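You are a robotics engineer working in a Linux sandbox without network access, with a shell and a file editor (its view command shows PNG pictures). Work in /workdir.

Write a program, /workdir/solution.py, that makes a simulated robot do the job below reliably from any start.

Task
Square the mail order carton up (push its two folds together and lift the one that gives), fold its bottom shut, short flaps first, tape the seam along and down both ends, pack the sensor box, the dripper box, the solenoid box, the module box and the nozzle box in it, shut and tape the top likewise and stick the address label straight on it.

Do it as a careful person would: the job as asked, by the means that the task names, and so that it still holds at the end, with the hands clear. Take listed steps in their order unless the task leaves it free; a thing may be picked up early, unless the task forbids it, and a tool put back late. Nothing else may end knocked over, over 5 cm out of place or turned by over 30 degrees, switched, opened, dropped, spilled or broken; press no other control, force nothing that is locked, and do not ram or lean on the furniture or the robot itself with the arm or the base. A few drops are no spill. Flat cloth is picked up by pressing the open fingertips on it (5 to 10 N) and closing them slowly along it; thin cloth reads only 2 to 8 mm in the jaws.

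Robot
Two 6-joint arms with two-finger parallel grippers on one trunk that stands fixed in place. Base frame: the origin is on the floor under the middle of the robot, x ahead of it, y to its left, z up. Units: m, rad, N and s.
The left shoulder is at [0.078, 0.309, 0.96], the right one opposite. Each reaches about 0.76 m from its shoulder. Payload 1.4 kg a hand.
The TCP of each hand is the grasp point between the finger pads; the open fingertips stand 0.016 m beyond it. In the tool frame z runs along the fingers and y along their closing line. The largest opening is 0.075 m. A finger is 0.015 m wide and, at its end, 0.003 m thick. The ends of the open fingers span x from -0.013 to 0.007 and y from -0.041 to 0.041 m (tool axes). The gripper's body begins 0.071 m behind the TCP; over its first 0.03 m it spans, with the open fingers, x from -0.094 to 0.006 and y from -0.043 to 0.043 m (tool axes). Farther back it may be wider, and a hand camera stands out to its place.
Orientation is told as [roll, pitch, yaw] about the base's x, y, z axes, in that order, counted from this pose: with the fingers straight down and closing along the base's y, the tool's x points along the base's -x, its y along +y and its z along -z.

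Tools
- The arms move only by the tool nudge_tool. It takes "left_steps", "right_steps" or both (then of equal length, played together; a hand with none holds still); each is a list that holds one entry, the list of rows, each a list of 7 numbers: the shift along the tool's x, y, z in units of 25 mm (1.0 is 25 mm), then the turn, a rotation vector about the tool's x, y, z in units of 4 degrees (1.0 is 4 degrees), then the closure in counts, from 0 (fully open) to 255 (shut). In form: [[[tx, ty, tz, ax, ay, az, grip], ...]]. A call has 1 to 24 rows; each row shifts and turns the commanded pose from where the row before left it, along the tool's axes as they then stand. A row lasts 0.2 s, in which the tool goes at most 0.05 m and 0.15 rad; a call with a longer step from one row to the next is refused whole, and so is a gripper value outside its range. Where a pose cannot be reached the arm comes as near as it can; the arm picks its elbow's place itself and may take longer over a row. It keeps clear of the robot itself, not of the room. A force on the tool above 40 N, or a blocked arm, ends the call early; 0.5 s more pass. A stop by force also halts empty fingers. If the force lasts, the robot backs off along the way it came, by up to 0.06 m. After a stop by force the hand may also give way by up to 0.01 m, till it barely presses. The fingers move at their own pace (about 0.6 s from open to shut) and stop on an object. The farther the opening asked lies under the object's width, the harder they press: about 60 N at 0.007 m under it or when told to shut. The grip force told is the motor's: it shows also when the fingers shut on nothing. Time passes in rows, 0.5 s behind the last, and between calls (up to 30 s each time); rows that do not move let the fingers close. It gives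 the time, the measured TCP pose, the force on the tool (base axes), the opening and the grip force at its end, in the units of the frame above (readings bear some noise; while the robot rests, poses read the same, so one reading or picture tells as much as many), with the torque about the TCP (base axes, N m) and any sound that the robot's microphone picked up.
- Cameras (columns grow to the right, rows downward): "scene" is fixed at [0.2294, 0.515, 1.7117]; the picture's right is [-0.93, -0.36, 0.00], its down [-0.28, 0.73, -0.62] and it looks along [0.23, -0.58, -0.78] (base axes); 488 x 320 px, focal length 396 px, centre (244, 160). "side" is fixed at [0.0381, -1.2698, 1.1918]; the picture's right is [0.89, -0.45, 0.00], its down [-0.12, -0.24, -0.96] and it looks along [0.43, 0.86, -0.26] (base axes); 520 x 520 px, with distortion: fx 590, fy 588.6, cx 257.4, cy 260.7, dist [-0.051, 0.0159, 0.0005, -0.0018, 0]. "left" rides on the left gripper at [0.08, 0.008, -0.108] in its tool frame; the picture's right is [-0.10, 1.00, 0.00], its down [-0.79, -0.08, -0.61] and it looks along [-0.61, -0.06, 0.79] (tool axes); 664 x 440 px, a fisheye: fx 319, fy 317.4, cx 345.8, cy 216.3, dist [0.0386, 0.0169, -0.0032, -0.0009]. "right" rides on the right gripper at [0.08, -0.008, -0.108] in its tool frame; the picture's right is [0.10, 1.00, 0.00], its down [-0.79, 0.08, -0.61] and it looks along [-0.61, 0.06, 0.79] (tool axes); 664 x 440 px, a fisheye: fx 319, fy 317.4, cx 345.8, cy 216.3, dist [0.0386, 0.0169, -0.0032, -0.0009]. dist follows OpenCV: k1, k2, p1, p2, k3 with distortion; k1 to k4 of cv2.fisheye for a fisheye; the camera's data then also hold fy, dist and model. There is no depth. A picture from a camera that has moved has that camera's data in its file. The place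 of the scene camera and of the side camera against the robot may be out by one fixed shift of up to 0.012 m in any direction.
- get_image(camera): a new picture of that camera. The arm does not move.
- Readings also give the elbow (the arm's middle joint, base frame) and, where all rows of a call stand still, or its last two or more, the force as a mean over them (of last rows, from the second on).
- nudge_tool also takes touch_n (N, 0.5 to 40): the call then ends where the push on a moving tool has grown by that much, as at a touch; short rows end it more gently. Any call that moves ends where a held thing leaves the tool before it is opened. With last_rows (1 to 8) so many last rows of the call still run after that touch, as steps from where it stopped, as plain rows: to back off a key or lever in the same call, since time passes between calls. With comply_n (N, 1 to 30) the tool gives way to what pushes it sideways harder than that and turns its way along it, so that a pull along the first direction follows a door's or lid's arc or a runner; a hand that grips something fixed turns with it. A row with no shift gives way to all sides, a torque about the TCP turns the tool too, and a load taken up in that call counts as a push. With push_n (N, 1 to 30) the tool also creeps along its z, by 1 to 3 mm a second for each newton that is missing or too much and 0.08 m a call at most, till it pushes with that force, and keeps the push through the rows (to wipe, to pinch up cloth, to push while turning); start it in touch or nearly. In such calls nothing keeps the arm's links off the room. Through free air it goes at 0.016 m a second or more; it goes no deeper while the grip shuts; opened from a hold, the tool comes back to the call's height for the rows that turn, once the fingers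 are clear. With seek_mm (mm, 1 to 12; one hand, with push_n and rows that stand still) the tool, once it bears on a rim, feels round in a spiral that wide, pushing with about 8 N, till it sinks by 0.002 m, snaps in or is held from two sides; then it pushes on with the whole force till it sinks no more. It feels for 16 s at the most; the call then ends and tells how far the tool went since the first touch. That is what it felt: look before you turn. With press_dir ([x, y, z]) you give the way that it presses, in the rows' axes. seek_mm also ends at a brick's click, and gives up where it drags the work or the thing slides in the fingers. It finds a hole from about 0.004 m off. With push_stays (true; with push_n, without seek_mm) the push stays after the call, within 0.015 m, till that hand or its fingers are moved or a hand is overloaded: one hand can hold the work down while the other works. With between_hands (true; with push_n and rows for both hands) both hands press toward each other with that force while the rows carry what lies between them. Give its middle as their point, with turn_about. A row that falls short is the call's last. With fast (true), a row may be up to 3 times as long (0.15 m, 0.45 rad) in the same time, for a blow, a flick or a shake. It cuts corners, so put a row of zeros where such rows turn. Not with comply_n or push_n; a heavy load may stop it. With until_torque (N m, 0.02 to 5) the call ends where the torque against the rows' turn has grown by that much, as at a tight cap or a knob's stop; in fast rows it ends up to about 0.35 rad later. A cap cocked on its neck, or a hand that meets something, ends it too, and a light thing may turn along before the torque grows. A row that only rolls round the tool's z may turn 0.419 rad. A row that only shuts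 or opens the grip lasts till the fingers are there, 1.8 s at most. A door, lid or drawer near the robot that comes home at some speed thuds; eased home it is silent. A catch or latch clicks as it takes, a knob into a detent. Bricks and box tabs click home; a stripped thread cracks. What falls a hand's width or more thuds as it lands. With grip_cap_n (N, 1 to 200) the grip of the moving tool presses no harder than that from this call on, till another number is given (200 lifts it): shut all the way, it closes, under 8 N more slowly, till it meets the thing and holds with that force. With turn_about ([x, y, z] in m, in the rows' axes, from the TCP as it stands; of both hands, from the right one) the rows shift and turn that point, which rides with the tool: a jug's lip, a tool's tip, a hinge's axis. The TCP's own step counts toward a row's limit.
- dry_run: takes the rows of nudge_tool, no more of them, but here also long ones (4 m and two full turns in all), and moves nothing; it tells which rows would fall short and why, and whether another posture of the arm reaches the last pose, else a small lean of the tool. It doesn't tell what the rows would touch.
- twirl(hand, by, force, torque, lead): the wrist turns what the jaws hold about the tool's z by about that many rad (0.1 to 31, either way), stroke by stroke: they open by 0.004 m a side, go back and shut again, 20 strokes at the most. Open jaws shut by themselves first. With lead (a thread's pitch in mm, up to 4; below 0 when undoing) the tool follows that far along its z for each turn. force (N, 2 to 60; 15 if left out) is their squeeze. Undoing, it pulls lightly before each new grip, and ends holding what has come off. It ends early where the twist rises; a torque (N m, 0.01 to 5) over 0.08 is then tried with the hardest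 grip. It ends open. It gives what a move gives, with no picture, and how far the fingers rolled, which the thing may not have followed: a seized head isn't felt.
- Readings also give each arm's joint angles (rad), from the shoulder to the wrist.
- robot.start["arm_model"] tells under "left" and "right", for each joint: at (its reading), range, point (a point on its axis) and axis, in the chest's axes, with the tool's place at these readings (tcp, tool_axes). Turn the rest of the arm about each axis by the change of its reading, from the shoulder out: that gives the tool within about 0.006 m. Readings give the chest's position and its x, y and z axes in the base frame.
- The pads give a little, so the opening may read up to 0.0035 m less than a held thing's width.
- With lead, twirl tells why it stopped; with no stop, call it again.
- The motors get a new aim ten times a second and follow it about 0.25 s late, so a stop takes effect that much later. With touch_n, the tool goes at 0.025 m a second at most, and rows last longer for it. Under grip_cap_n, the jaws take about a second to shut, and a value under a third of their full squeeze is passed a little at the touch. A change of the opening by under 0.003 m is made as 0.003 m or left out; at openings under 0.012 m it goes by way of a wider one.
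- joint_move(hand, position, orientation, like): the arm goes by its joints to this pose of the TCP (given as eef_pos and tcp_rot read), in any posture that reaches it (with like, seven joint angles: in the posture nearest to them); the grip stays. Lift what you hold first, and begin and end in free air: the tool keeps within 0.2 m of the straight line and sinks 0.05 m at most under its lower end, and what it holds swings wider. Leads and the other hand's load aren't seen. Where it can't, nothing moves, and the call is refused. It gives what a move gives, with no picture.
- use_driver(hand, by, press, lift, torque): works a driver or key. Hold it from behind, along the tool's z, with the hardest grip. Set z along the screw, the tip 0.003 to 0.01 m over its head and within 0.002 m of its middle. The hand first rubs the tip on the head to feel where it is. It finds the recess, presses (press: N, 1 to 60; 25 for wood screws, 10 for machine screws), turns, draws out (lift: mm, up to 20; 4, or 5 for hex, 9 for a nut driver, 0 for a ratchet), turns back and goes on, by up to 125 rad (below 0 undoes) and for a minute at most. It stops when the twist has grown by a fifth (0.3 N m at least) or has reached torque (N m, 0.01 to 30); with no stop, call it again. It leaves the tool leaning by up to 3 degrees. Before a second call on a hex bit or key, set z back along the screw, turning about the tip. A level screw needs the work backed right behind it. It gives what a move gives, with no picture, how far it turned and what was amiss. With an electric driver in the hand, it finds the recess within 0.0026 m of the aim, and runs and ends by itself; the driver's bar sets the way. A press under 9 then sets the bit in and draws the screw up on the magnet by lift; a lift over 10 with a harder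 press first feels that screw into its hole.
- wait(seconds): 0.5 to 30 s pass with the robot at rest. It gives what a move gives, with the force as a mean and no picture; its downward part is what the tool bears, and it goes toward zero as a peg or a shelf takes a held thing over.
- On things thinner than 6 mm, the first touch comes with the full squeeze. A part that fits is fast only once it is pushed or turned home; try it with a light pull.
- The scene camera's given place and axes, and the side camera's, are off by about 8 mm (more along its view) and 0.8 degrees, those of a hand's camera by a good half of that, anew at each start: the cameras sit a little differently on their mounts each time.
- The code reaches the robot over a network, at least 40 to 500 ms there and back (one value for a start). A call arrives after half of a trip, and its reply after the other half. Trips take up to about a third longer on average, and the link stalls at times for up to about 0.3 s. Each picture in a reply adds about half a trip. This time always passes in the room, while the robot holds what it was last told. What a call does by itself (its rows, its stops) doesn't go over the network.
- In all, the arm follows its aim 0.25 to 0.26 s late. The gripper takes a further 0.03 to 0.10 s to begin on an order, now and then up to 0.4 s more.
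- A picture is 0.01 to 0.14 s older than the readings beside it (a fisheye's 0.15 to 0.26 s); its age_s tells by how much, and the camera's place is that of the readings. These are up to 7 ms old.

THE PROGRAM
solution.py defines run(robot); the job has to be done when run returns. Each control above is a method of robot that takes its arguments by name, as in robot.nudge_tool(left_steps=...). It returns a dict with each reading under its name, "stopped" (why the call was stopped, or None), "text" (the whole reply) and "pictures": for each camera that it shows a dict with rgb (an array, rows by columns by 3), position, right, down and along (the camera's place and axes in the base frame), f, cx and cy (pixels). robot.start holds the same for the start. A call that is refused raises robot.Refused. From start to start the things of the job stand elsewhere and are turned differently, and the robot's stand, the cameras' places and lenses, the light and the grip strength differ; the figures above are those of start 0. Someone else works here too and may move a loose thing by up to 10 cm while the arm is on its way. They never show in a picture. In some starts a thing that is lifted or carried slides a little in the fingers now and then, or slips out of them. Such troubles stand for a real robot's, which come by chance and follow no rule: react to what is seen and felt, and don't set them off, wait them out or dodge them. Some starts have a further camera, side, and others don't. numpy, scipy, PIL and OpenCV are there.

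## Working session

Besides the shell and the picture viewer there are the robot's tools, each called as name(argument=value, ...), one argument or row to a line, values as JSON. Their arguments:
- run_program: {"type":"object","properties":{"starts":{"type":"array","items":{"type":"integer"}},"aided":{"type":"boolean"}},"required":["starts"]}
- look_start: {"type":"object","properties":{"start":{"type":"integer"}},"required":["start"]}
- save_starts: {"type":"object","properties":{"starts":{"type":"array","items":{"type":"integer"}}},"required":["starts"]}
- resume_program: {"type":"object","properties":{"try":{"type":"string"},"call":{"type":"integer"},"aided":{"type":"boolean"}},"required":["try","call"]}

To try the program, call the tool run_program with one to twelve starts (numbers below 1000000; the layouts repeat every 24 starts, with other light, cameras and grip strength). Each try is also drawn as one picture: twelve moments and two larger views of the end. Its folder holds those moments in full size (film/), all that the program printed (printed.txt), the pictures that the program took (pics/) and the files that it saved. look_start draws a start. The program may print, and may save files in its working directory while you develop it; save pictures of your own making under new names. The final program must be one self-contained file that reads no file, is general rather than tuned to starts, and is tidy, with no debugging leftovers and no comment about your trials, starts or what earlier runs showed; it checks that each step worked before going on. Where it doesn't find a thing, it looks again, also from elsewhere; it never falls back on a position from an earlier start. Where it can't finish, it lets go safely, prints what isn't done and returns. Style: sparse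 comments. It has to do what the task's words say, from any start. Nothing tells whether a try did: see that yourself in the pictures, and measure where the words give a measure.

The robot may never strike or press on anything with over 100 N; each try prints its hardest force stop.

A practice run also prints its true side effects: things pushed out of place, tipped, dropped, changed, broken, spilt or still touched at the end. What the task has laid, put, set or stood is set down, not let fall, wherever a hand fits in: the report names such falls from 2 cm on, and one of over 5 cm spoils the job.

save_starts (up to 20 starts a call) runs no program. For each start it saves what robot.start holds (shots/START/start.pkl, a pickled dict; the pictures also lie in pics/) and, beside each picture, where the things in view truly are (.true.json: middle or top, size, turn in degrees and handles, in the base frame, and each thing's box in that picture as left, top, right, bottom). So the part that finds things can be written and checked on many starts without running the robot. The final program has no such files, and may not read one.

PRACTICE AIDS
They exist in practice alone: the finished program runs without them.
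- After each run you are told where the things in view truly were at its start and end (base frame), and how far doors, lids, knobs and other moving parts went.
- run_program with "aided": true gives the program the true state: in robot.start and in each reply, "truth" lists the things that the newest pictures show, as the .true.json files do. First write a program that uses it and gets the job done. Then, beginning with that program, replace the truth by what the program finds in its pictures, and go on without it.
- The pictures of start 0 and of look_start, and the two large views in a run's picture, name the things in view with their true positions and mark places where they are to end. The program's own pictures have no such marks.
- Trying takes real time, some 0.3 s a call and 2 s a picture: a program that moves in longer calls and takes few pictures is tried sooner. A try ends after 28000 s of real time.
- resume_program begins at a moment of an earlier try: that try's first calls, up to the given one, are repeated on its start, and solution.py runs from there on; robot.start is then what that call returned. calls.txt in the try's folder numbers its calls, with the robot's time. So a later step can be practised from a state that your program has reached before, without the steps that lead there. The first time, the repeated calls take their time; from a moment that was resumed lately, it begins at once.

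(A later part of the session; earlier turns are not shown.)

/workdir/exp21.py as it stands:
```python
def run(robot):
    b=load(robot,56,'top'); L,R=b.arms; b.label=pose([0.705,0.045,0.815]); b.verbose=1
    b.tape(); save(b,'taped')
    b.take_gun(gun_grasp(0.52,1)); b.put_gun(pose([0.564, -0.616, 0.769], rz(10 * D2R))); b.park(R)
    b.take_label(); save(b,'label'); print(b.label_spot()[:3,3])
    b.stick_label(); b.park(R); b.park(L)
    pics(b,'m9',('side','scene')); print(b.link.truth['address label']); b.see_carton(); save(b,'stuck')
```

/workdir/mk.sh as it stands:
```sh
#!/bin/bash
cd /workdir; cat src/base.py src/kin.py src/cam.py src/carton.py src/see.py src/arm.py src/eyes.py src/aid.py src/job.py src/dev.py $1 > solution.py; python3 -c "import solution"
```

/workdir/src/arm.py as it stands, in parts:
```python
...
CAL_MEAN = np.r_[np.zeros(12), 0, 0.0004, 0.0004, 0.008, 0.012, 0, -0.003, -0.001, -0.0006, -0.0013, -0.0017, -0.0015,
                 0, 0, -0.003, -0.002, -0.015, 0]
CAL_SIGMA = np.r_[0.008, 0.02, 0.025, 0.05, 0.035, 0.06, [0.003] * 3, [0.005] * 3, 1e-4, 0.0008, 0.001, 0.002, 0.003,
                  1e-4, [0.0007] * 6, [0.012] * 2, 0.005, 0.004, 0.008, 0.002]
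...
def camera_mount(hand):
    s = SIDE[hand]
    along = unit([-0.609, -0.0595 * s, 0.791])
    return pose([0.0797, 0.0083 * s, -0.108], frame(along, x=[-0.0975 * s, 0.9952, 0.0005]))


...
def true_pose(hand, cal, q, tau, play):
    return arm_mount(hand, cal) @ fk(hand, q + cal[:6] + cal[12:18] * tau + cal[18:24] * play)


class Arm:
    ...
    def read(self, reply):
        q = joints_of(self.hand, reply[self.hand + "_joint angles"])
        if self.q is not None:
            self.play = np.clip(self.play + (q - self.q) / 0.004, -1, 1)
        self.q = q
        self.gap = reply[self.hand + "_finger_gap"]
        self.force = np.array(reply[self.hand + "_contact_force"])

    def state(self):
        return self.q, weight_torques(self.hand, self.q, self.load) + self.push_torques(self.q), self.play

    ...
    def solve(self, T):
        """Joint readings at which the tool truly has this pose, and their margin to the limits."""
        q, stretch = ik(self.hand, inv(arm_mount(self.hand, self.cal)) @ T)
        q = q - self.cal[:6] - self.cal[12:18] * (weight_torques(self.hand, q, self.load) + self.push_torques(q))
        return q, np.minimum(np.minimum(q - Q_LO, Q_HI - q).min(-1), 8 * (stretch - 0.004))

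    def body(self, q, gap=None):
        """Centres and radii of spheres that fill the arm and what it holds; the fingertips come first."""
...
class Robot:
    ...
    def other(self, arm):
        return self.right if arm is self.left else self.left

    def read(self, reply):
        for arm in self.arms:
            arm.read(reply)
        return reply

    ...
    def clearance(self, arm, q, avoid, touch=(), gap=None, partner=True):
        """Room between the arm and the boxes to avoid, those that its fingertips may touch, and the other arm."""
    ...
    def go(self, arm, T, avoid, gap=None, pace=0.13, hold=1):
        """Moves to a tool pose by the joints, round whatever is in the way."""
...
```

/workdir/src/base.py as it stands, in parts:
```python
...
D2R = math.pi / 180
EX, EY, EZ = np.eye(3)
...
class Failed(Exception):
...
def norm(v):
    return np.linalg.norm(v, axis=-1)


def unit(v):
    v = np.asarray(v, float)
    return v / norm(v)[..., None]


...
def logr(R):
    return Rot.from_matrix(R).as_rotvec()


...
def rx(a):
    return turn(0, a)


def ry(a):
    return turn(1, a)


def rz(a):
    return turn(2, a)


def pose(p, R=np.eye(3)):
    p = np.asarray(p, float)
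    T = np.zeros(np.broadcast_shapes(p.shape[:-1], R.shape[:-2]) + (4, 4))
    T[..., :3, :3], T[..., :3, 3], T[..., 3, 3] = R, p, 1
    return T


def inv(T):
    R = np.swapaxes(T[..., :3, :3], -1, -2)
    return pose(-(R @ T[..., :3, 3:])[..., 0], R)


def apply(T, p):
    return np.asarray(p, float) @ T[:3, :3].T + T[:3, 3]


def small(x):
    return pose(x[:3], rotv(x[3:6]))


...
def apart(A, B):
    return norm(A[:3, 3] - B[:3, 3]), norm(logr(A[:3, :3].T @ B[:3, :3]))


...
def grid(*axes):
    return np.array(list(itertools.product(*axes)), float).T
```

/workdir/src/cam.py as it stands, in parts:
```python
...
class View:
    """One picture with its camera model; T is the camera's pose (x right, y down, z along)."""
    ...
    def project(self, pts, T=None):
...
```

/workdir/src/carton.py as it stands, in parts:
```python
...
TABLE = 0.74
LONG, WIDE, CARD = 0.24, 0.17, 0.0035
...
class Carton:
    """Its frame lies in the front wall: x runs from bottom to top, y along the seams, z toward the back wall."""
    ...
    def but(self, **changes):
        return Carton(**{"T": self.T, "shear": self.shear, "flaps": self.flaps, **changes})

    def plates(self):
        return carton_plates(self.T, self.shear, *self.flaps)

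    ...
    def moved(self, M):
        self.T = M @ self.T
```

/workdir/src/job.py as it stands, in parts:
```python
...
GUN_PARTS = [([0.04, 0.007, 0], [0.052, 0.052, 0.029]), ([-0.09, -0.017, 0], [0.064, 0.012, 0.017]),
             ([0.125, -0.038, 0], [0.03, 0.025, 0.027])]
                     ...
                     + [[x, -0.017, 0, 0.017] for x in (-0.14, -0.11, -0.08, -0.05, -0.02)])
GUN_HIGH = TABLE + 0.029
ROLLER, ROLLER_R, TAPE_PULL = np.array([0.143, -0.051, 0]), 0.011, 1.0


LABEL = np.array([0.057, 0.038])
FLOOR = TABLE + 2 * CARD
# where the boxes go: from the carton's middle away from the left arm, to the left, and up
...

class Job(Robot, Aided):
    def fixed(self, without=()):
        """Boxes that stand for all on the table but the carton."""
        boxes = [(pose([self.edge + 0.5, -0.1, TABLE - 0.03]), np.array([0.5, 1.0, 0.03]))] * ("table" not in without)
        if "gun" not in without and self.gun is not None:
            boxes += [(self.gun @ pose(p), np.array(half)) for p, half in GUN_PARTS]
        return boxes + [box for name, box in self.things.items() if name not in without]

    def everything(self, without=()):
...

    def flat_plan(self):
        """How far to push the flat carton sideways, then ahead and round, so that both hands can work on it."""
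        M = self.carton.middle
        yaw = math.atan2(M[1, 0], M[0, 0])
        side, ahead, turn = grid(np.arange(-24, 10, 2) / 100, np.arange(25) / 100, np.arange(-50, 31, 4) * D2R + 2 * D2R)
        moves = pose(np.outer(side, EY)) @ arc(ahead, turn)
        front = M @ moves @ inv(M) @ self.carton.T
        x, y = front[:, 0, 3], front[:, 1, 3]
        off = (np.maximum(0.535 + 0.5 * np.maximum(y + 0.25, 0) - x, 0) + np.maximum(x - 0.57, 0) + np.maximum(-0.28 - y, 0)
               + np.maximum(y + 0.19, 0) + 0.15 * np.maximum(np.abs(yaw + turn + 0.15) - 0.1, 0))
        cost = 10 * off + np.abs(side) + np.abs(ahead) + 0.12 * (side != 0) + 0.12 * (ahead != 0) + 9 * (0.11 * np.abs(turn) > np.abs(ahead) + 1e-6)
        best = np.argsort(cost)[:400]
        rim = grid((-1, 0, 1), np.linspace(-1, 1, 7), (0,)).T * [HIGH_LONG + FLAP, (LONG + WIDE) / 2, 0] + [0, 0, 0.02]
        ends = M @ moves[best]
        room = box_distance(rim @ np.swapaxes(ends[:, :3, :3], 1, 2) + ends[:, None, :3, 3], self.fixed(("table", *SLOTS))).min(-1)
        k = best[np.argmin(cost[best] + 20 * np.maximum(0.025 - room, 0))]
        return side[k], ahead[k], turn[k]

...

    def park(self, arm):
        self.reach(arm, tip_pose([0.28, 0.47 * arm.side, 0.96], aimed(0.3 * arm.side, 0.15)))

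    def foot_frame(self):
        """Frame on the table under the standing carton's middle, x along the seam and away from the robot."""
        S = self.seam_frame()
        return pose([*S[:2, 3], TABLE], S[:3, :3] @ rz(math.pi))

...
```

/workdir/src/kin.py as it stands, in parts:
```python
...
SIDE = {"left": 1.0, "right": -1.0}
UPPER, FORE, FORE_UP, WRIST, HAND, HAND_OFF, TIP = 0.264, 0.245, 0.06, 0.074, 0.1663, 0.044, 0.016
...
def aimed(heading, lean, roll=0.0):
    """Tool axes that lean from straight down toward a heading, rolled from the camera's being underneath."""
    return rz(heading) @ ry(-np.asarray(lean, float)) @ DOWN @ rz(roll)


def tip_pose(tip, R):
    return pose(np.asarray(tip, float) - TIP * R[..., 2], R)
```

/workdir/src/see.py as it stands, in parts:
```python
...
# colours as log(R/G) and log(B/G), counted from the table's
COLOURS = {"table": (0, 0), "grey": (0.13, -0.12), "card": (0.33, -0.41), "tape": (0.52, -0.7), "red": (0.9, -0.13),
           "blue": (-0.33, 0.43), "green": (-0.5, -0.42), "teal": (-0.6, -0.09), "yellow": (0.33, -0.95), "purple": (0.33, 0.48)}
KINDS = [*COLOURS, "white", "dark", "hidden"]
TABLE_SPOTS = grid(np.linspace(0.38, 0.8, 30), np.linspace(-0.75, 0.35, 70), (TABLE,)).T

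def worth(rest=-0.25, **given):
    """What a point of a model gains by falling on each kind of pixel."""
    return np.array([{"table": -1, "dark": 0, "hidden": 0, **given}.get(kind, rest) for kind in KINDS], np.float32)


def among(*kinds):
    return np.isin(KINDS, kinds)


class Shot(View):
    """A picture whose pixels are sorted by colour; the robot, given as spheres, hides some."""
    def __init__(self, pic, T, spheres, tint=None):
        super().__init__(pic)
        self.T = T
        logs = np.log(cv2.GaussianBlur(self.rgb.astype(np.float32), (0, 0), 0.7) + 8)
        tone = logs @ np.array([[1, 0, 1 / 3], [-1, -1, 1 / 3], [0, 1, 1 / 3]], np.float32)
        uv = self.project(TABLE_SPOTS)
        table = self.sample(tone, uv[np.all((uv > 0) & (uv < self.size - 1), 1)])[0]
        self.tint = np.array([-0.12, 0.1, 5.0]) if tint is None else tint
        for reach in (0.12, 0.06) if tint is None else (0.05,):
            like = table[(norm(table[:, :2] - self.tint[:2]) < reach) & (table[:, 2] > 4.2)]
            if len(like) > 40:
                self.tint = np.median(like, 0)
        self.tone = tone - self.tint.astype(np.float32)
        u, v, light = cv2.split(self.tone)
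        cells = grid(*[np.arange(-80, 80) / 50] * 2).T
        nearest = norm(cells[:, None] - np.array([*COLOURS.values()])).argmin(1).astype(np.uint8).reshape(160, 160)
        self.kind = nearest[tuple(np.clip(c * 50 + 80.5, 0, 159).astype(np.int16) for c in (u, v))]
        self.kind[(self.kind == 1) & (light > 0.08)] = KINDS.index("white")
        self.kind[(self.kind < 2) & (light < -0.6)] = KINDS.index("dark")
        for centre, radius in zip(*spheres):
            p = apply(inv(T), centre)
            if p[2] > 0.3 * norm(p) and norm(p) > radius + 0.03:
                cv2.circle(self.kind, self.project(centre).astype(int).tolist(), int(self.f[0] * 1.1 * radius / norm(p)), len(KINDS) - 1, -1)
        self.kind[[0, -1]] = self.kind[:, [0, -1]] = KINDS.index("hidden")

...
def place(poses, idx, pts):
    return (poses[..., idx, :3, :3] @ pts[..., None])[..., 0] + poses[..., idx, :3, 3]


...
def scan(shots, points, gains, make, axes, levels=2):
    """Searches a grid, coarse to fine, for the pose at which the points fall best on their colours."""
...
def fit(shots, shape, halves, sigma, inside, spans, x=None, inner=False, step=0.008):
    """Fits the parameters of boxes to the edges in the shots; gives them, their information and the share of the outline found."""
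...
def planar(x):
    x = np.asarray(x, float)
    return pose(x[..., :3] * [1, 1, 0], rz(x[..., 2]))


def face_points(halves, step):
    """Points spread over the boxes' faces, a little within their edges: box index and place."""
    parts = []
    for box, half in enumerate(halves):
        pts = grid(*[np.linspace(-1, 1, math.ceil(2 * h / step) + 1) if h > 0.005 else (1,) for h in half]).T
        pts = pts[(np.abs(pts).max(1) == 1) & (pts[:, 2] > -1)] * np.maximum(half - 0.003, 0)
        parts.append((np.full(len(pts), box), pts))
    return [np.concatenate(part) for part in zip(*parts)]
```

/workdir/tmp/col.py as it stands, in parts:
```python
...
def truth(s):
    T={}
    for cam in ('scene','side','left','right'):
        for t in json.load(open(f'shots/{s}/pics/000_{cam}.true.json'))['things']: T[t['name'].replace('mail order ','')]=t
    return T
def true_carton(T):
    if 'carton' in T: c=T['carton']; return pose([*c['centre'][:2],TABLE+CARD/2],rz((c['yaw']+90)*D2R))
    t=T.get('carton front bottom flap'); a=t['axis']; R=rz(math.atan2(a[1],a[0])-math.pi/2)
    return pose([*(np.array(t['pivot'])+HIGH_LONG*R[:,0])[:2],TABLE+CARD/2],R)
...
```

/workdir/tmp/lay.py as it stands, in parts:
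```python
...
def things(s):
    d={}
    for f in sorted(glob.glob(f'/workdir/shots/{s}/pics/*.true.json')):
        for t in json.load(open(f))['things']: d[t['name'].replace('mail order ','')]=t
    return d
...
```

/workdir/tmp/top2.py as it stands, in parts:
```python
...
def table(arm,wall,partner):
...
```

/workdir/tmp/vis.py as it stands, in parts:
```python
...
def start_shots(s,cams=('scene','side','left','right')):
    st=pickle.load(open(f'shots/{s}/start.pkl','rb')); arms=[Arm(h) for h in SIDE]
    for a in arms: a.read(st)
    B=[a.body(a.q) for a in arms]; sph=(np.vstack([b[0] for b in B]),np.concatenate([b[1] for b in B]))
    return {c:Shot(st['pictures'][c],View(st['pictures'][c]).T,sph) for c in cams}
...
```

View /workdir/tmp/m1.png

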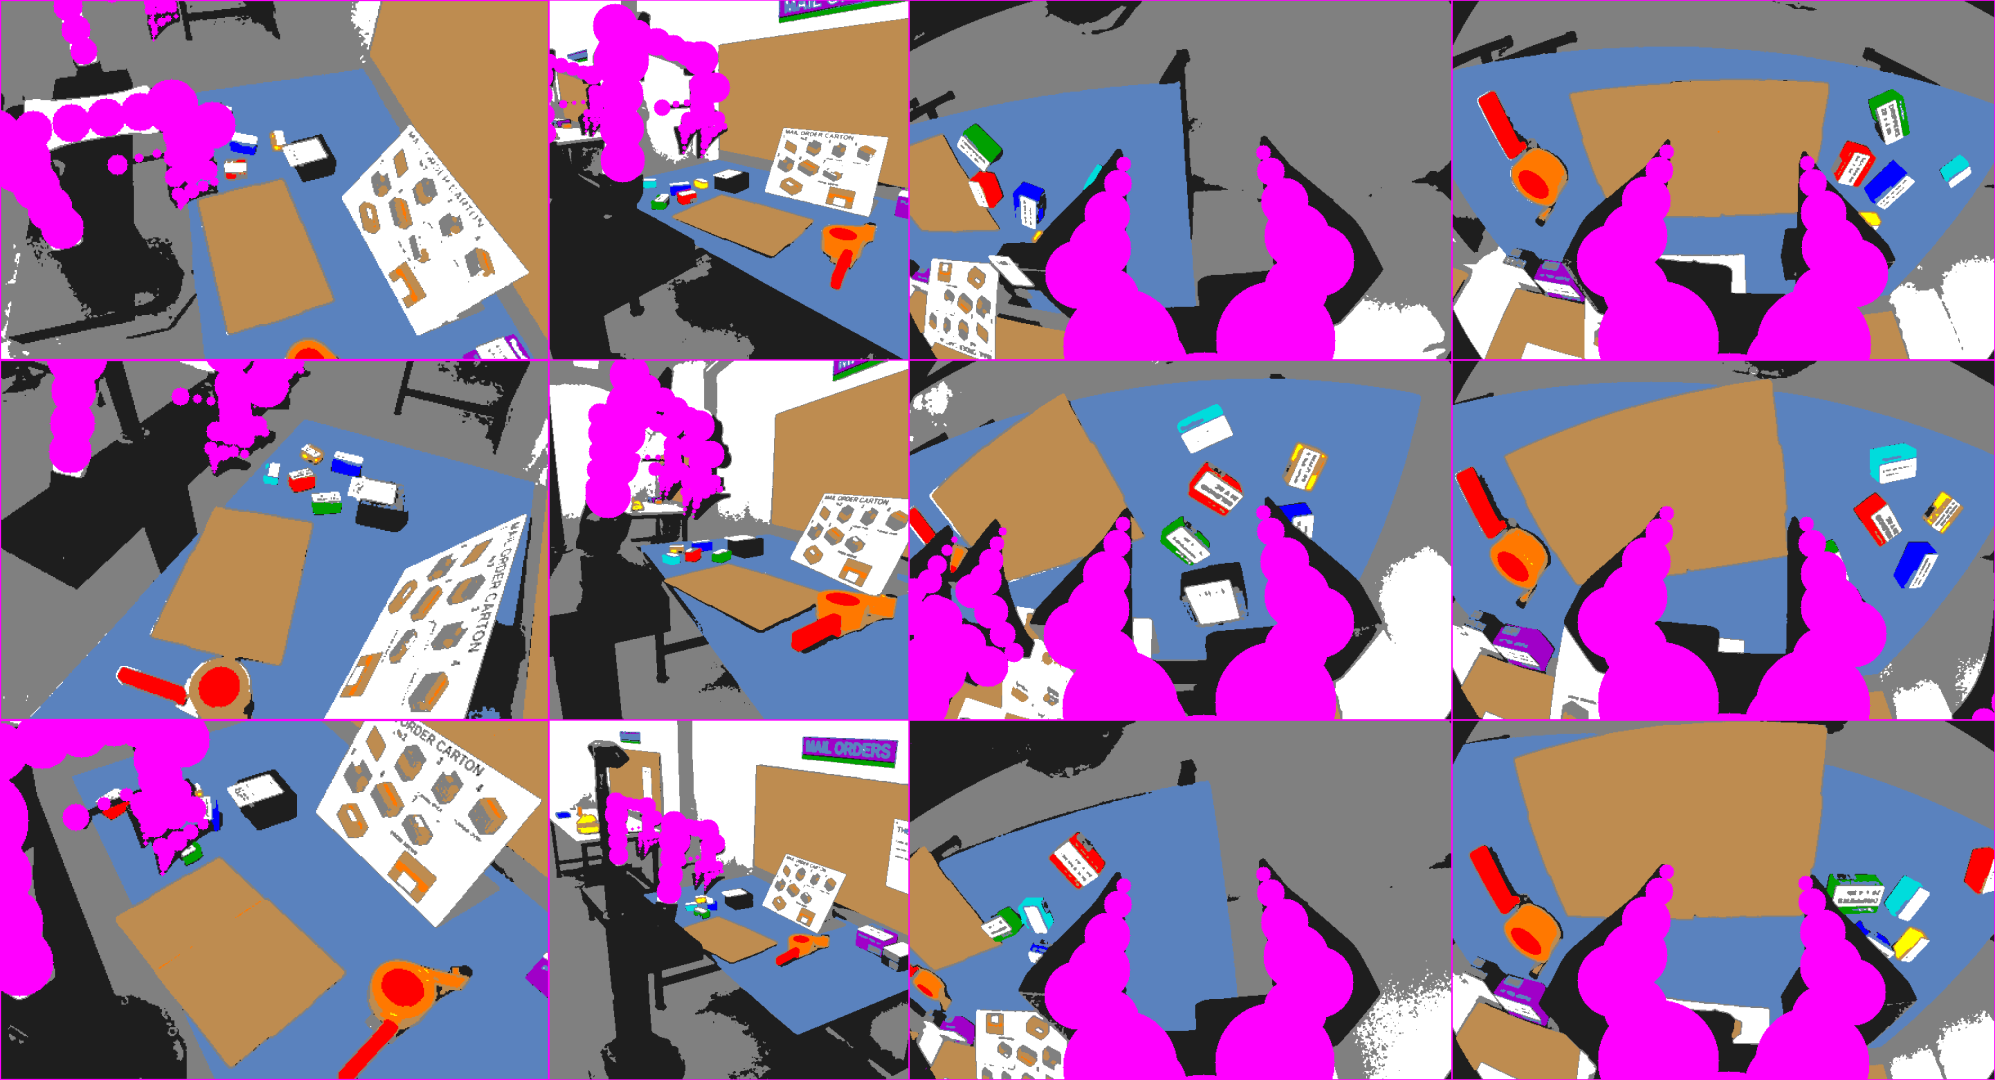

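```bash
cd /workdir && python3 - <<'EOF'
s=open('src/see.py').read()
s=s.replace('''COLOURS = {"table": (0, 0), "grey": (0.13, -0.12), "card": (0.33, -0.41), "tape": (0.52, -0.7), "red": (0.9, -0.13),
           "blue": (-0.33, 0.43), "green": (-0.5, -0.42), "teal": (-0.6, -0.09), "yellow": (0.33, -0.95), "purple": (0.33, 0.48)}
KINDS = [*COLOURS, "white", "dark", "hidden"]
''','''COLOURS = [("table", 0, 0), ("grey", 0.13, -0.12), ("card", 0.33, -0.41), ("tape", 0.52, -0.7), ("red", 0.9, -0.13), ("red", 0.55, -0.13),
           ("blue", -0.3, 0.4), ("green", -0.5, -0.42), ("green", -0.2, -0.3), ("teal", -0.5, -0.09), ("yellow", 0.33, -0.95),
           ("yellow", 0.22, -0.6), ("purple", 0.33, 0.48)]
KINDS = [*dict.fromkeys(colour[0] for colour in COLOURS), "white", "dark", "hidden"]
KIND_OF = np.array([KINDS.index(colour[0]) for colour in COLOURS], np.uint8)[
    norm(grid(*[np.arange(-80, 80) / 50] * 2).T[:, None] - [colour[1:] for colour in COLOURS]).argmin(1)].reshape(160, 160)
''')
s=s.replace('''        cells = grid(*[np.arange(-80, 80) / 50] * 2).T
        nearest = norm(cells[:, None] - np.array([*COLOURS.values()])).argmin(1).astype(np.uint8).reshape(160, 160)
        self.kind = nearest[''','''        self.kind = KIND_OF[''')
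s=s.replace('''                cv2.circle(self.kind, self.project(centre).astype(int).tolist(), int(self.f[0] * 1.1 * radius / norm(p)), len(KINDS) - 1, -1)''','''                size = self.f[0] * (1.1 * radius / norm(p) + 0.012)
                cv2.circle(self.kind, self.project(centre).astype(int).tolist(), int(size), KINDS.index("hidden"), -1)''')
s+='''

# ---------------------------------------------------------------- the things on the table
BOXES = {"sensor": ("blue", (0.085, 0.05, 0.04)), "dripper": ("green", (0.075, 0.048, 0.035)), "solenoid": ("red", (0.065, 0.045, 0.04)),
         "module": ("teal", (0.06, 0.042, 0.032)), "nozzle": ("yellow", (0.06, 0.04, 0.03))}
CARD_COLOURS = among("card", "tape")
LABEL, LABEL_HIGH = np.array([0.057, 0.038]), TABLE + 0.075
FEEDER = pose([0.026, 0, -0.0375]), np.array([0.059, 0.06, 0.0375])
GUN_HIGH, HUB, HANDLE = TABLE + 0.029, (np.array([0.04, 0.007, 0.027]), 0.038), (pose([-0.0915, -0.017, 0]), np.array([0.0615, 0.011, 0.017]))
BOARD = pose([0, 0, 0], ry(-60 * D2R)) @ pose([0.15, 0, 0]), np.array([0.15, 0.21, 0.001])


def around(centre, reach, step):
    return centre + np.arange(-math.ceil(reach / step), math.ceil(reach / step) + 1) * step


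def find(shots, parts, colours, points, gains, high, axes, spans=(0.008, 0.004, 0.003)):
    """Finds a thing that stands on the table: its pose, the share of its outline found, and how well its colours fit."""
    poses, halves = (np.array(column) for column in zip(*parts))
    x, score = scan(shots, points, gains, lambda X: pose(high * EZ) @ planar(X), axes)
    T = pose(high * EZ) @ planar(x)
    x, _, share = fit(shots, lambda x: T @ planar(x) @ poses, halves, (0.008, 0.008, 0.15), among(*colours), spans, step=0.005)
    return T @ planar(x), share, score


def area(centre, reach, step):
    return [around(c, r, step) for c, r in zip(centre, np.broadcast_to(reach, 2))]


def find_box(shots, name, half, centre, reach):
    colour = BOXES[name][0]
    points = face_points([half], 0.016)[1]
    top = points[:, 2:] == points[:, 2].max()
    gains = np.where(top, worth(white=0.8, grey=0.5, **{colour: 0.8}), worth(white=0, grey=0, **{colour: 1.3}))
    axes = [*area(centre, reach, 0.016), np.arange(6) * math.pi / 6]
    return find(shots, [(np.eye(4), half)], (colour, "white"), points, gains, TABLE + half[2], axes)


def find_gun(shots, centre, reach, yaws):
    middle, radius = HUB
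    ring = rz(np.arange(12) * math.pi / 6)[..., 0]
    hub = [(pose(middle, rz(k * math.pi / 6)), radius * np.array([0.975, 0.26, 0.03])) for k in range(6)]
    red = np.vstack([middle + 0.8 * radius * ring, apply(HANDLE[0], face_points([HANDLE[1]], 0.02)[1])])
    gains = np.array([worth(red=1)] * len(red) + [worth(tape=1, card=0.7)] * len(ring))
    return find(shots, [HANDLE, *hub], ("red",), np.vstack([red, middle + 0.047 * ring]), gains, GUN_HIGH, [*area(centre, reach, 0.02), yaws])


def find_label(shots, centre, reach, yaws):
    half = np.r_[LABEL, 0.0002]
    sheet, sides = face_points([half], 0.015)[1], apply(FEEDER[0], face_points([FEEDER[1]], 0.03)[1])
    sides = sides[(sides[:, 2] < -0.04) & (sides[:, 0] > 0)]
    gains = np.array([worth(white=1, grey=0.5)] * len(sheet) + [worth(dark=1.5, white=-0.5, table=-0.5)] * len(sides))
    return find(shots, [(np.eye(4), half)], ("white",), np.vstack([sheet, sides]), gains, LABEL_HIGH, [*area(centre, reach, 0.02), yaws])


def find_board(shots, centre, reach, yaws):
    points = apply(BOARD[0], face_points([BOARD[1]], 0.04)[1])
    return find(shots, [BOARD], ("white",), points, worth(white=1, grey=0), TABLE, [*area(centre, reach, 0.03), yaws], (0.02, 0.01, 0.006))


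def find_edge(shots, points, way, places):
    """Where the table begins, going one way from these points."""
    probe = np.vstack([points + off * way for off in (0.005, 0.015, 0.025, -0.005, -0.015, -0.025)])
    gains = np.repeat([worth(0, table=1), worth(0, table=-1)], len(probe) // 2, 0)
    x, score = scan(shots, probe, gains, lambda X: pose(X * way), [places])
    return x[0], score
'''
open('src/see.py','w').write(s)
EOF
cat > src/eyes.py <<'EOF'


# ---------------------------------------------------------------- looking
FINGERTIPS = np.array([[0.0055, -0.0398, TIP], [0.0055, 0.0398, TIP]])
ABOVE_FINGERS = rx(-0.27)
CALIBRATION_VIEWS = 13


def unsmall(T):
    return np.concatenate([T[..., :3, 3], logr(T[..., :3, :3])], -1)


def find_flat(shots):
    carton = Carton(pose((TABLE + CARD / 2) * EZ))
    parts = carton.boxes()
    points = place(carton.plates()[0], *face_points(carton.plates()[1][:8], 0.05))
    points = np.vstack([points, points * [-1, 1, 1]])[::2]
    axes = [*area((0.47, -0.15), (0.21, 0.3), 0.03), around(0, 0.8, 0.13)]
    T, share, _ = find(shots, parts, ("card", "tape"), points, worth(card=1, tape=1), 0, axes, (0.02, 0.01, 0.005))
    return carton.but(T=T @ carton.T), share


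def camera_error(shot, carton, sigma, search=0.0):
    """The shift and turn of a camera with which it sees the carton as given, their information, and the share of the outline found."""
    poses, halves = carton.plates()
    x, T = np.zeros(6), shot.T
    if search:
        points = place(poses, *face_points(halves, 0.05))
        x[3:] = scan([shot], points, worth(card=1, tape=1), lambda X: T @ pose(np.zeros(3), Rot.from_rotvec(-X).as_matrix()) @ inv(T),
                     [around(0, search, 0.05)] * 3)[0]
    return fit([shot], lambda x: T @ inv(T @ small(x)) @ poses, halves, sigma, CARD_COLOURS, (0.025, 0.012, 0.006, 0.003), x)


def find_fingertips(shots, view):
    """The pixels of the open fingertips, which stay dark in all of a hand's pictures."""
    light = np.percentile([shot.tone[..., 2] for shot in shots], 75, axis=0)
    tips = []
    for column, row in view.astype(int):
        window = light[row - 35:row + 35, column - 30:column + 30]
        dark = window < (np.percentile(window, 5) + np.median(window[:10])) / 2
        parts = cv2.connectedComponents(dark.astype(np.uint8))[1]
        rows, columns = np.nonzero(parts == 1 + np.argmax(np.bincount(parts.ravel(), minlength=2)[1:]))
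        if not len(rows):
            raise Failed("a hand's camera doesn't show its fingers")
        tips.append([column - 30 + columns[rows <= rows.min() + 2].mean(), row - 35 + rows.min()])
    return np.array(tips)


class Eyes(Robot):
    """Keeps track of what is where on the table."""

    def __init__(self, link):
        super().__init__(link)
        self.tints = {}
        self.fixed_cameras = {name: np.eye(4) for name in link.start["pictures"] if name not in SIDE}
        self.scene = View(link.start["pictures"]["scene"]).T[:3, 3]
        self.carton = self.gun = self.label = None
        self.edge, self.rim = 0.25, 0.6
        self.things = {"unknown": (pose([0.7, -0.1, TABLE]), np.array([0.45, 0.9, 0.11])),
                       "board": (pose([0.9, -0.1, TABLE]), np.array([0.21, 0.9, 0.36]))}

    def fixed(self, without=()):
        """Boxes that stand for all on the table but the carton."""
        boxes = [(pose([self.edge + 0.5, -0.1, TABLE - 0.03]), np.array([0.5, 1.0, 0.03]))] * ("table" not in without)
        if "gun" not in without and self.gun is not None:
            boxes += [(self.gun @ pose(p), np.array(half)) for p, half in GUN_PARTS]
        return boxes + [box for name, box in self.things.items() if name not in without]

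    def everything(self, without=()):
        return self.fixed(without) + (self.carton.boxes() if self.carton else [])

    def reach(self, arm, T, gap=None, without=(), hold=1):
        return self.go(arm, T, self.everything(without), gap, hold=hold)

    def park(self, arm):
        self.reach(arm, tip_pose([0.28, 0.47 * arm.side, 0.96], aimed(0.3 * arm.side, 0.15)))

    def shoot(self, *cameras):
        spheres = [np.concatenate(column) for column in zip(*(arm.body(arm.q) for arm in self.arms))]
        shots = []
        for camera in cameras:
            reply = self.link.get_image(camera=getattr(camera, "hand", camera))
            (name, pic), = reply["pictures"].items()
            T = camera.T @ camera.mount if name in SIDE else View(pic).T @ self.fixed_cameras[name]
            shots.append(Shot(pic, T, spheres, self.tints.get(name)))
            self.tints[name] = shots[-1].tint
            shots[-1].name = name  #dev
        return shots

    def viewpoints(self, arm, target, distances, heights, rolls):
        """Tool poses at which the hand's camera has the target in the clear part of its picture."""
        heading, height, far, roll = grid(np.arange(-120, 121, 15) * D2R, np.array(heights) * D2R, distances, np.array(rolls) * D2R)
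        A = aimed(arm.heading(target) + heading, math.pi / 2 - height, roll) @ rz(math.pi / 2)
        return pose(target - far[:, None] * A[..., 2], A @ ABOVE_FINGERS) @ inv(arm.mount), np.abs(roll)

    def view_from(self, arm, target, distance, other_view=False):
        """Takes a hand to where its camera sees the target well and the arm doesn't hide it from the scene camera."""
        options, rolled = self.viewpoints(arm, target, distance * np.array([0.85, 1, 1.2, 1.45]), (35, 45, 55, 65, 75), (-40, -20, 0, 20, 40))
        q, margin = arm.solve(options)
        options, q, rolled = (part[margin > 0.08] for part in (options, q, rolled))
        centres, radii = arm.body(q)
        line = unit(self.scene - target)
        beside = norm(np.cross(centres - target, line)) - radii
        eye = (options @ arm.mount)[:, :3, 3] - target
        cost = (0.25 * np.abs(q - arm.q).max(-1) + 0.4 * rolled + 2 * np.abs(np.log(norm(eye) / distance))
                + 2 * np.abs(unit(eye)[:, 2] - 0.8) + 8 * np.maximum(0.4 * distance - beside.min(-1), 0) - 0.8 * arm.side * unit(eye)[:, 1])
        if other_view:
            cost += 1.5 * self.rng.random(len(cost))
        best = np.argsort(cost)[:200]
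        room = self.clearance(arm, q[best], self.everything())
        self.reach(arm, options[best[np.argmin(cost[best] + 100 * np.maximum(0.04 - room, 0))]], hold=2)

    def look(self, target, distance, arms=None, other_view=False):
        """Pictures of a place from the free hands and from the fixed cameras."""
        arms = sorted((arm for arm in arms or self.arms if arm.held is None), key=lambda arm: norm(arm.tip - target))
        for arm in arms:
            self.view_from(arm, np.array(target, float), distance, other_view)
        return self.shoot(*arms, "scene")

    def calibration_poses(self, arm):
        """Postures, as unlike as can be, from which a hand sees the flat carton."""
        options = self.viewpoints(arm, self.carton.middle[:3, 3], (0.3, 0.36, 0.43, 0.52), (40, 50, 60, 70, 82), range(-120, 121, 30))[0]
        q, margin = arm.solve(options)
        options, q = options[margin > 0.12], q[margin > 0.12]
        free = self.clearance(arm, q, self.everything()) > 0.035
        options, q = options[free], q[free]
        chosen = [norm(q - arm.q).argmin()]
        while len(chosen) < CALIBRATION_VIEWS:
            chosen.append(norm((q[:, None] - q[chosen]) * [2, 1, 1, 1, 1, 0.7]).min(1).argmax())
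        for k in range(1, len(chosen)):
            chosen[k:] = sorted(chosen[k:], key=lambda i: np.abs(q[i] - q[chosen[k - 1]]).max())
        return options[chosen]

    def watch_flat(self, arm):
        """What a hand's camera sees of the flat carton and of its own fingers, from many postures."""
        self.park(self.other(arm))
        shots, views = [], []
        for T in self.calibration_poses(arm):
            self.reach(arm, T, 0.075, hold=2)
            shots += self.shoot(arm)
            x, info, share = camera_error(shots[-1], self.carton, [0.03] * 3 + [0.08] * 3, 0.15)
            if share > 0.5:
                noise = np.linalg.inv(info) + np.diag([0.0004] * 3 + [0.0015] * 3) ** 2
                views.append((*arm.state(), shots[-1].T, x, np.linalg.cholesky(np.linalg.inv(noise)).T))
        if len(views) < 8:
            raise Failed("the %s hand's camera doesn't see the flat carton" % arm.hand)
        tips = find_fingertips(shots, shots[0].project(FINGERTIPS, arm.mount))
        return [np.array(column) for column in zip(*views)], shots[0], tips

    def adjust(self, watched):
        """Fits both arms' errors and the carton's place to what the hands saw."""
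        M = self.carton.middle

        def misfits(x):
            back = M @ inv(planar(x[60:])) @ inv(M)
            parts = [x[60:] / [0.03, 0.03, 0.05]]
            for arm, z, ((q, tau, play, T, error, root), shot, tips) in zip(self.arms, x[:60].reshape(2, 30), watched):
                cal = CAL_MEAN + z * CAL_SIGMA
                mount = camera_mount(arm.hand) @ small(cal[6:12])
                off = (root @ (unsmall(inv(T) @ back @ true_pose(arm.hand, cal, q, tau, play) @ mount) - error)[..., None])[..., 0]
                parts += [z, (off / (1 + (off ** 2).mean(1, keepdims=True) / 4) ** 0.25).ravel(), (shot.project(FINGERTIPS, mount) - tips).ravel()]
            return np.concatenate(parts)

        result = least_squares(misfits, np.zeros(63), max_nfev=25)
        self.last_fit = result  #dev
        for arm, z in zip(self.arms, result.x[:60].reshape(2, 30)):
            arm.cal = CAL_MEAN + z * CAL_SIGMA
            arm.goal = arm.T
        self.carton.moved(M @ planar(result.x[60:]) @ inv(M))
        return np.sqrt(np.mean(result.fun ** 2))

    def calibrate(self):
        """Learns how the arms and the cameras truly stand, with the flat carton as the mark."""
        for arm in self.arms:
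            self.park(arm)
        first, share = find_flat(self.shoot("scene"))
        if share < 0.4:
            first, share = find_flat(self.look((0.48, -0.25, TABLE), 0.45))
        if share < 0.3:
            raise Failed("the flat carton isn't found")
        self.carton = first.but()
        watched = [self.watch_flat(arm) for arm in self.arms]
        self.park(self.right)
        shots = self.shoot(*self.fixed_cameras)
        if apart(find_flat(shots[:1])[0].middle, first.middle)[0] > 0.015 or self.adjust(watched) > 2.5:
            raise Failed("the pictures of the flat carton don't agree")
        for name, shot in zip(self.fixed_cameras, shots):
            self.fixed_cameras[name] = small(camera_error(shot, self.carton, [0.012] * 3 + [0.012] * 3, 0.04)[0])
EOF
python3 - <<'EOF'
s=open('/workdir/src/job.py').read()
a=s.index('    def fixed(self'); b=s.index('    def flat_plan')
s=s[:a]+s[b:]
a=s.index('    def park(self'); b=s.index('    def foot_frame')
s=s[:a]+s[b:]
s=s.replace('class Job(Robot, Aided)','class Job(Eyes, Aided)').replace('GUN_HIGH = TABLE + 0.029\n','').replace('LABEL = np.array([0.057, 0.038])\n','')
open('/workdir/src/job.py','w').write(s)
EOF
cat > tmp/f1.py <<'EOF'
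import sys; sys.path.insert(0,'/workdir/tmp')
from vis import *
import time
for s in range(24):
    S=start_shots(s); T=truth(s); C=Carton(true_carton(T)); row=[]
    t=time.time(); c,share=find_flat([S['scene']]); row.append(((c.middle-C.middle)[:2,3]*1e3).round()); row.append(round(share,2)); row.append(round(time.time()-t,2))
    for cam in ('scene','side','right'):
        t=time.time(); x,info,share=camera_error(S[cam],C,[0.012]*6 if cam[0]=='s' else [0.03]*3+[0.08]*3,0.04 if cam[0]=='s' else 0.15); row+=[cam,(x*1e3).round().astype(int),round(share,2)]
    print(s,*row,round(time.time()-t,2))
EOF
./mk.sh exp21.py; python3 tmp/f1.py
```

```text
Traceback (most recent call last):
  File "/workdir/tmp/f1.py", line 6, in <module>
    t=time.time(); c,share=find_flat([S['scene']]); row.append(((c.middle-C.middle)[:2,3]*1e3).round()); row.append(round(share,2)); row.append(round(time.time()-t,2))
                           ~~~~~~~~~^^^^^^^^^^^^^^
  File "/workdir/solution.py", line 890, in find_flat
    T, share, _ = find(shots, parts, ("card", "tape"), points, worth(card=1, tape=1), 0, axes, (0.02, 0.01, 0.005))
                  ~~~~^^^^^^^^^^^^^^^^^^^^^^^^^^^^^^^^^^^^^^^^^^^^^^^^^^^^^^^^^^^^^^^^^^^^^^^^^^^^^^^^^^^^^^^^^^^^^
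  File "/workdir/solution.py", line 469, in find
    x, _, share = fit(shots, lambda x: T @ planar(x) @ poses, halves, (0.008, 0.008, 0.15), among(*colours), spans, step=0.005)
                  ~~~^^^^^^^^^^^^^^^^^^^^^^^^^^^^^^^^^^^^^^^^^^^^^^^^^^^^^^^^^^^^^^^^^^^^^^^^^^^^^^^^^^^^^^^^^^^^^^^^^^^^^^^^^^
  File "/workdir/solution.py", line 407, in fit
    points, ahead = place(poses, idx, pts), place(poses[0], idx, pts + 0.002 * dirs)
                    ~~~~~^^^^^^^^^^^^^^^^^
  File "/workdir/solution.py", line 374, in place
    return (poses[..., idx, :3, :3] @ pts[..., None])[..., 0] + poses[..., idx, :3, 3]
           ~~~~~~~~~~~~~~~~~~~~~~~~~~~~~~~~~~~~~~~~~~~~~~~~~~~^~~~~~~~~~~~~~~~~~~~~~~~
ValueError: operands could not be broadcast together with shapes (4,2784,3) (2784,4,3) 
```

```bash
cd /workdir && python3 - <<'EOF'
s=open('src/see.py').read()
s=s.replace('''    return (poses[..., idx, :3, :3] @ pts[..., None])[..., 0] + poses[..., idx, :3, 3]''','''    T = np.take(poses[..., :3, :], idx, -3)
    return T[..., 0] * pts[:, :1] + T[..., 1] * pts[:, 1:2] + T[..., 2] * pts[:, 2:] + T[..., 3]''')
open('src/see.py','w').write(s)
EOF
./mk.sh exp21.py; python3 tmp/f1.py
```

```text
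0 [-4. 29.] 0.57 0.12 scene [-3  1 -8 -3 -3  8] 0.96 side [  3   4 -14  -4   5  -5] 0.8 right [-2  2 -5 20 20  0] 0.94 0.03
1 [-7.  6.] 0.97 0.08 scene [  4  -1 -10  -2   3  -9] 0.96 side [  7   0 -12  -3   5   0] 0.89 right [ -1   2  -5   2 -14  18] 0.95 0.03
2 [-1.  2.] 0.94 0.07 scene [ 1 -5  6 -3 -1 -4] 0.95 side [ 8 -2 -8  9 -1 -1] 0.9 right [ 2 -6  1  0 -4  6] 0.95 0.03
3 [11. -1.] 0.96 0.08 scene [ 5  1 -8 -2  4  6] 0.96 side [ 1 -6 -2  6  2  0] 0.94 right [ 10  -9  -8 -62 -22  11] 0.95 0.04
4 [-19.  17.] 0.27 0.08 scene [ -4  -9 -12   8  -3 -14] 0.59 side [ -6  -4  -2   1 -10  -3] 0.8 right [ -4  -4  -8 -25  40  -8] 0.91 0.03
5 [  7. -18.] 0.77 0.08 scene [ -3   0  -2  10 -10   4] 0.96 side [ -6 -12   4  -7  -4  -6] 0.93 right [-1  1 -2 10 -5 26] 0.96 0.03
6 [-9. 27.] 0.76 0.08 scene [  1 -10   3   8   2   4] 0.95 side [  4   0 -13   1   2  -2] 0.87 right [ -1  -6  12 -25   8 -17] 0.88 0.03
7 [ 7. -2.] 0.87 0.08 scene [-8  4 -4  8  4  5] 0.95 side [-7  1 -9  6  0 -8] 0.88 right [  0   6 -11  57   9  31] 0.95 0.03
8 [-7. 37.] 0.57 0.08 scene [ 5  5 -3 -3  3 13] 0.96 side [ 1  2 -6 10  5  1] 0.89 right [ -5   6  12  50 -15 -67] 0.95 0.03
9 [-11. -17.] 0.6 0.08 scene [ -1  -7 -18   8  -1   0] 0.95 side [-1  2  0  0 14 -1] 0.84 right [  4  -8   1 -58  36 -68] 0.92 0.03
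10 [14. -7.] 0.97 0.08 scene [-10   0  -8   0  -5  -4] 0.96 side [-11  -2  -4   7  -2   5] 0.95 right [ -1   7   0  35 -23  40] 0.96 0.03
11 [ 3. 66.] 0.46 0.09 scene [  1 -10  -6  12  10  19] 0.96 side [-12   1 -13  -6   3  -5] 0.88 right [ -9   5 -13  58 -25  20] 0.44 0.03
12 [-1. 13.] 0.81 0.08 scene [-4  5  3 -1 12  6] 0.91 side [-1  2 -3  2  4  1] 0.81 right [ 11  -7   8 -65 -20  40] 0.9 0.03
13 [-5. 10.] 0.98 0.08 scene [ 6  5 -9 -1  2 -3] 0.96 side [ 0 -1 -8  6  2 -5] 0.94 right [ -7  -5 -13 -11  68 -79] 0.96 0.03
14 [  9. -19.] 0.95 0.08 scene [ -5  -1 -13   6  -9  -7] 0.95 side [ -3  -3 -16   4   2   0] 0.91 right [ -8  -4   4 -10  37 -35] 0.96 0.03
15 [-18.  19.] 0.95 0.07 scene [ -5 -10  12   5  -5   6] 0.92 side [-1  0  1  0  7  6] 0.87 right [  6   0   6 -40 -38  -8] 0.94 0.03
16 [16.  7.] 0.96 0.08 scene [ -3   0 -15  -7 -12 -11] 0.96 side [-2  2 -5 -4  9 -3] 0.89 right [ -6   8   3  52 -25  -2] 0.94 0.03
17 [ 4. -3.] 0.74 0.08 scene [ -2  -1 -10   6  -2   6] 0.96 side [ -3   1 -12   2  -2  -4] 0.96 right [ -5   7   1  47 -38 -12] 0.96 0.03
18 [ -0. -18.] 0.8 0.07 scene [ -3   3 -14   8   0   7] 0.91 side [ -3  -3 -11  -7   5   3] 0.85 right [  1  -6   5 -33  27  -1] 0.92 0.03
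19 [-13.  -6.] 0.65 0.08 scene [  5  -3 -15   7   3  -9] 0.96 side [-2 -2 -3  3  3  1] 0.94 right [ 10   0   5  18 -66  -3] 0.97 0.03
20 [ 4. -3.] 0.97 0.08 scene [-4 -1 -1  2  1  5] 0.96 side [-8  0  6 -4 -2 10] 0.91 right [  3   2  -5  10 -24  35] 0.96 0.03
21 [ 6. 16.] 0.41 0.07 scene [ -8  -2 -22   4  -7  -6] 0.96 side [-1 -2 -1  3 12 11] 0.96 right [  1  -2 -14  -3  -7  23] 0.96 0.03
22 [-11.  32.] 0.64 0.08 scene [-3 -1  0  1 -3  4] 0.96 side [-4 -4 -5  0  9 -2] 0.93 right [  6   2   5  30 -45  35] 0.95 0.03
23 [ 6. -6.] 0.84 0.08 scene [ 3 -2  9 -7  1 -9] 0.96 side [ 1 -5  5 -4 -4  0] 0.85 right [ -2  -2   6 -21   3 -54] 0.97 0.03
```

```bash
cd /workdir && python3 - <<'EOF'
s=open('src/see.py').read()
a=s.index('def face_points'); b=s.index('# ---------------------------------------------------------------- the things on')
s=s[:a]+'''def face_points(poses, halves, count):
    """Points strewn over the boxes' faces, the more the nearer to an edge."""
    rng = np.random.default_rng(1)
    areas = (np.prod(halves, -1, keepdims=True) / halves).ravel()
    box, axis = np.divmod(np.searchsorted(np.cumsum(areas) / areas.sum(), (np.arange(count) + 0.5) / count), 3)
    pts = np.sin(rng.uniform(-1.3, 1.3, (count, 3)))
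    pts[np.arange(count), axis] = np.where(axis == 2, 1, np.sign(pts[np.arange(count), axis]))
    return place(np.asarray(poses), box, pts * np.asarray(halves)[box])


'''+s[b:]
s=s.replace('''    points = face_points([half], 0.016)[1]
''','''    points = face_points([np.eye(4)], [half], 70)
''')
s=s.replace('apply(HANDLE[0], face_points([HANDLE[1]], 0.02)[1])','face_points(*zip(HANDLE), 30)')
s=s.replace('face_points([half], 0.015)[1], apply(FEEDER[0], face_points([FEEDER[1]], 0.03)[1])','face_points([np.eye(4)], [half], 50), face_points(*zip(FEEDER), 90)')
s=s.replace('apply(BOARD[0], face_points([BOARD[1]], 0.04)[1])','face_points(*zip(BOARD), 120)')
open('src/see.py','w').write(s)
s=open('src/eyes.py').read()
a=s.index('def find_flat'); b=s.index('def camera_error')
s=s[:a]+'''def find_flat(shots):
    """The flat carton, as cameras show it that may be off by centimetres, and the share of its outline found."""
    carton = Carton(pose((TABLE + CARD / 2) * EZ))
    poses, halves = carton.plates()
    axes = [*area((0.47, -0.15), (0.21, 0.3), 0.03), around(0, 0.8, 0.13)]
    T = planar(scan(shots, face_points(poses, halves, 200), worth(card=1, tape=1), planar, axes)[0])
    x, _, share = fit(shots, lambda x: T @ planar(x) @ pose(x[3] * EZ) @ poses, halves, (0.03, 0.03, 0.1, 0.02), CARD_COLOURS, (0.03, 0.015, 0.008))
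    return carton.but(T=T @ planar(x) @ carton.T), share


'''+s[b:]
s=s.replace('points = place(poses, *face_points(halves, 0.05))','points = face_points(poses, halves, 200)')
open('src/eyes.py','w').write(s)
EOF
./mk.sh exp21.py; python3 tmp/f1.py | cut -c1-150
```

```text
0 [ -2. -11.] 0.96 0.16 scene [-3  1 -8 -3 -3  8] 0.96 side [  3   4 -14  -5   5  -5] 0.78 right [-2  2 -5 20 20  0] 0.94 0.03
1 [-7.  9.] 0.96 0.1 scene [  4  -1 -10  -2   3  -9] 0.96 side [  7   0 -12  -3   5   0] 0.9 right [ -1   2  -5   2 -14  18] 0.95 0.03
2 [-2.  6.] 0.96 0.1 scene [ 1 -5  6 -3 -1 -4] 0.95 side [ 9 -2 -9  9 -1 -1] 0.9 right [ 2 -6  1  0 -4  6] 0.95 0.03
3 [13. -4.] 0.96 0.1 scene [ 5  1 -8 -2  4  6] 0.96 side [ 0 -7 -2  5  3  0] 0.93 right [ 10  -9  -8 -62 -22  11] 0.95 0.03
4 [-1.  8.] 0.9 0.1 scene [  2  -3 -17   7   2 -15] 0.9 side [ -6  -4  -1   1 -10  -3] 0.79 right [ -4  -4  -8 -25  41  -8] 0.91 0.03
5 [ 11. -13.] 0.96 0.09 scene [ -3   0  -2  10 -10   4] 0.96 side [ -5 -11   3  -6  -4  -6] 0.93 right [-1  1 -2 10 -5 26] 0.96 0.03
6 [-2. 15.] 0.95 0.09 scene [  1 -10   3   8   2   4] 0.95 side [  4   0 -13   1   2  -2] 0.87 right [ -1  -6  12 -25   8 -17] 0.88 0.03
7 [4. 2.] 0.95 0.09 scene [-8  4 -4  8  4  5] 0.95 side [-7  1 -9  6  0 -8] 0.88 right [  0   6 -11  57   9  31] 0.95 0.03
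8 [-2.  8.] 0.96 0.09 scene [ 5  5 -3 -3  3 13] 0.96 side [ 1  2 -5  9  5  1] 0.86 right [ -5   6  12  50 -15 -67] 0.95 0.03
9 [ 1. -3.] 0.95 0.09 scene [ -1  -7 -18   8  -1   0] 0.95 side [-1  3  0  1 15 -2] 0.86 right [  4  -8   1 -58  36 -68] 0.92 0.03
10 [17. -4.] 0.96 0.09 scene [-10   0  -8   0  -5  -4] 0.96 side [-11  -2  -5   7  -2   5] 0.95 right [ -1   7   0  35 -23  40] 0.96 0.03
11 [ 8. 17.] 0.96 0.12 scene [  1 -10  -6  13  10  18] 0.95 side [-12   1 -13  -6   3  -5] 0.88 right [ -7   6 -13  59 -29  21] 0.43 0.03
12 [-5.  5.] 0.91 0.09 scene [-4  5  3 -1 12  6] 0.91 side [-1  2 -3  2  4  1] 0.81 right [ 11  -7   8 -65 -20  40] 0.9 0.03
13 [-5. 12.] 0.96 0.1 scene [ 6  5 -9 -1  1 -3] 0.96 side [ 0 -1 -8  6  2 -5] 0.94 right [ -7  -5 -13 -11  68 -79] 0.96 0.03
14 [19. -3.] 0.95 0.09 scene [ -5  -1 -13   6  -9  -7] 0.95 side [ -3  -3 -16   5   1   0] 0.91 right [ -8  -4   4 -10  37 -35] 0.96 0.03
15 [-17.  16.] 0.94 0.09 scene [-8 -6 10  7 -3  4] 0.95 side [-1  0  1  0  7  6] 0.89 right [  6   0   6 -40 -38  -8] 0.94 0.03
16 [17. 11.] 0.96 0.09 scene [ -3   0 -15  -7 -12 -11] 0.96 side [-2  2 -5 -4  9 -3] 0.89 right [ -6   8   3  52 -25  -2] 0.94 0.03
17 [5. 3.] 0.96 0.09 scene [ -2  -1 -10   6  -2   6] 0.96 side [ -3   1 -12   2  -2  -4] 0.96 right [ -5   7   1  47 -38 -12] 0.96 0.03
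18 [6. 4.] 0.91 0.09 scene [ -3   3 -14   8   0   7] 0.91 side [ -3  -3 -11  -7   5   3] 0.85 right [  1  -6   5 -32  28  -1] 0.93 0.03
19 [-10.   4.] 0.96 0.09 scene [  5  -3 -15   7   3  -9] 0.96 side [-2 -2 -3  3  3  1] 0.94 right [ 10   0   5  18 -66  -3] 0.97 0.03
20 [ 4. -1.] 0.96 0.09 scene [-4 -1 -1  2  1  5] 0.96 side [-7  0  6 -3 -3 10] 0.91 right [  3   2  -6  10 -24  35] 0.96 0.03
21 [18. -3.] 0.96 0.1 scene [ -8  -2 -22   4  -7  -6] 0.96 side [ 0 -2 -1  3 12 11] 0.96 right [  1  -2 -14  -3  -7  23] 0.96 0.03
22 [-4. -4.] 0.95 0.14 scene [-3 -1  0  1 -3  4] 0.96 side [-4 -4 -5  0  9 -2] 0.93 right [  6   2   4  30 -45  35] 0.95 0.03
23 [3. 4.] 0.95 0.1 scene [ 3 -2  9 -7  1 -9] 0.96 side [ 1 -5  5 -4 -4  0] 0.84 right [ -2  -2   6 -21   3 -54] 0.97 0.03
```

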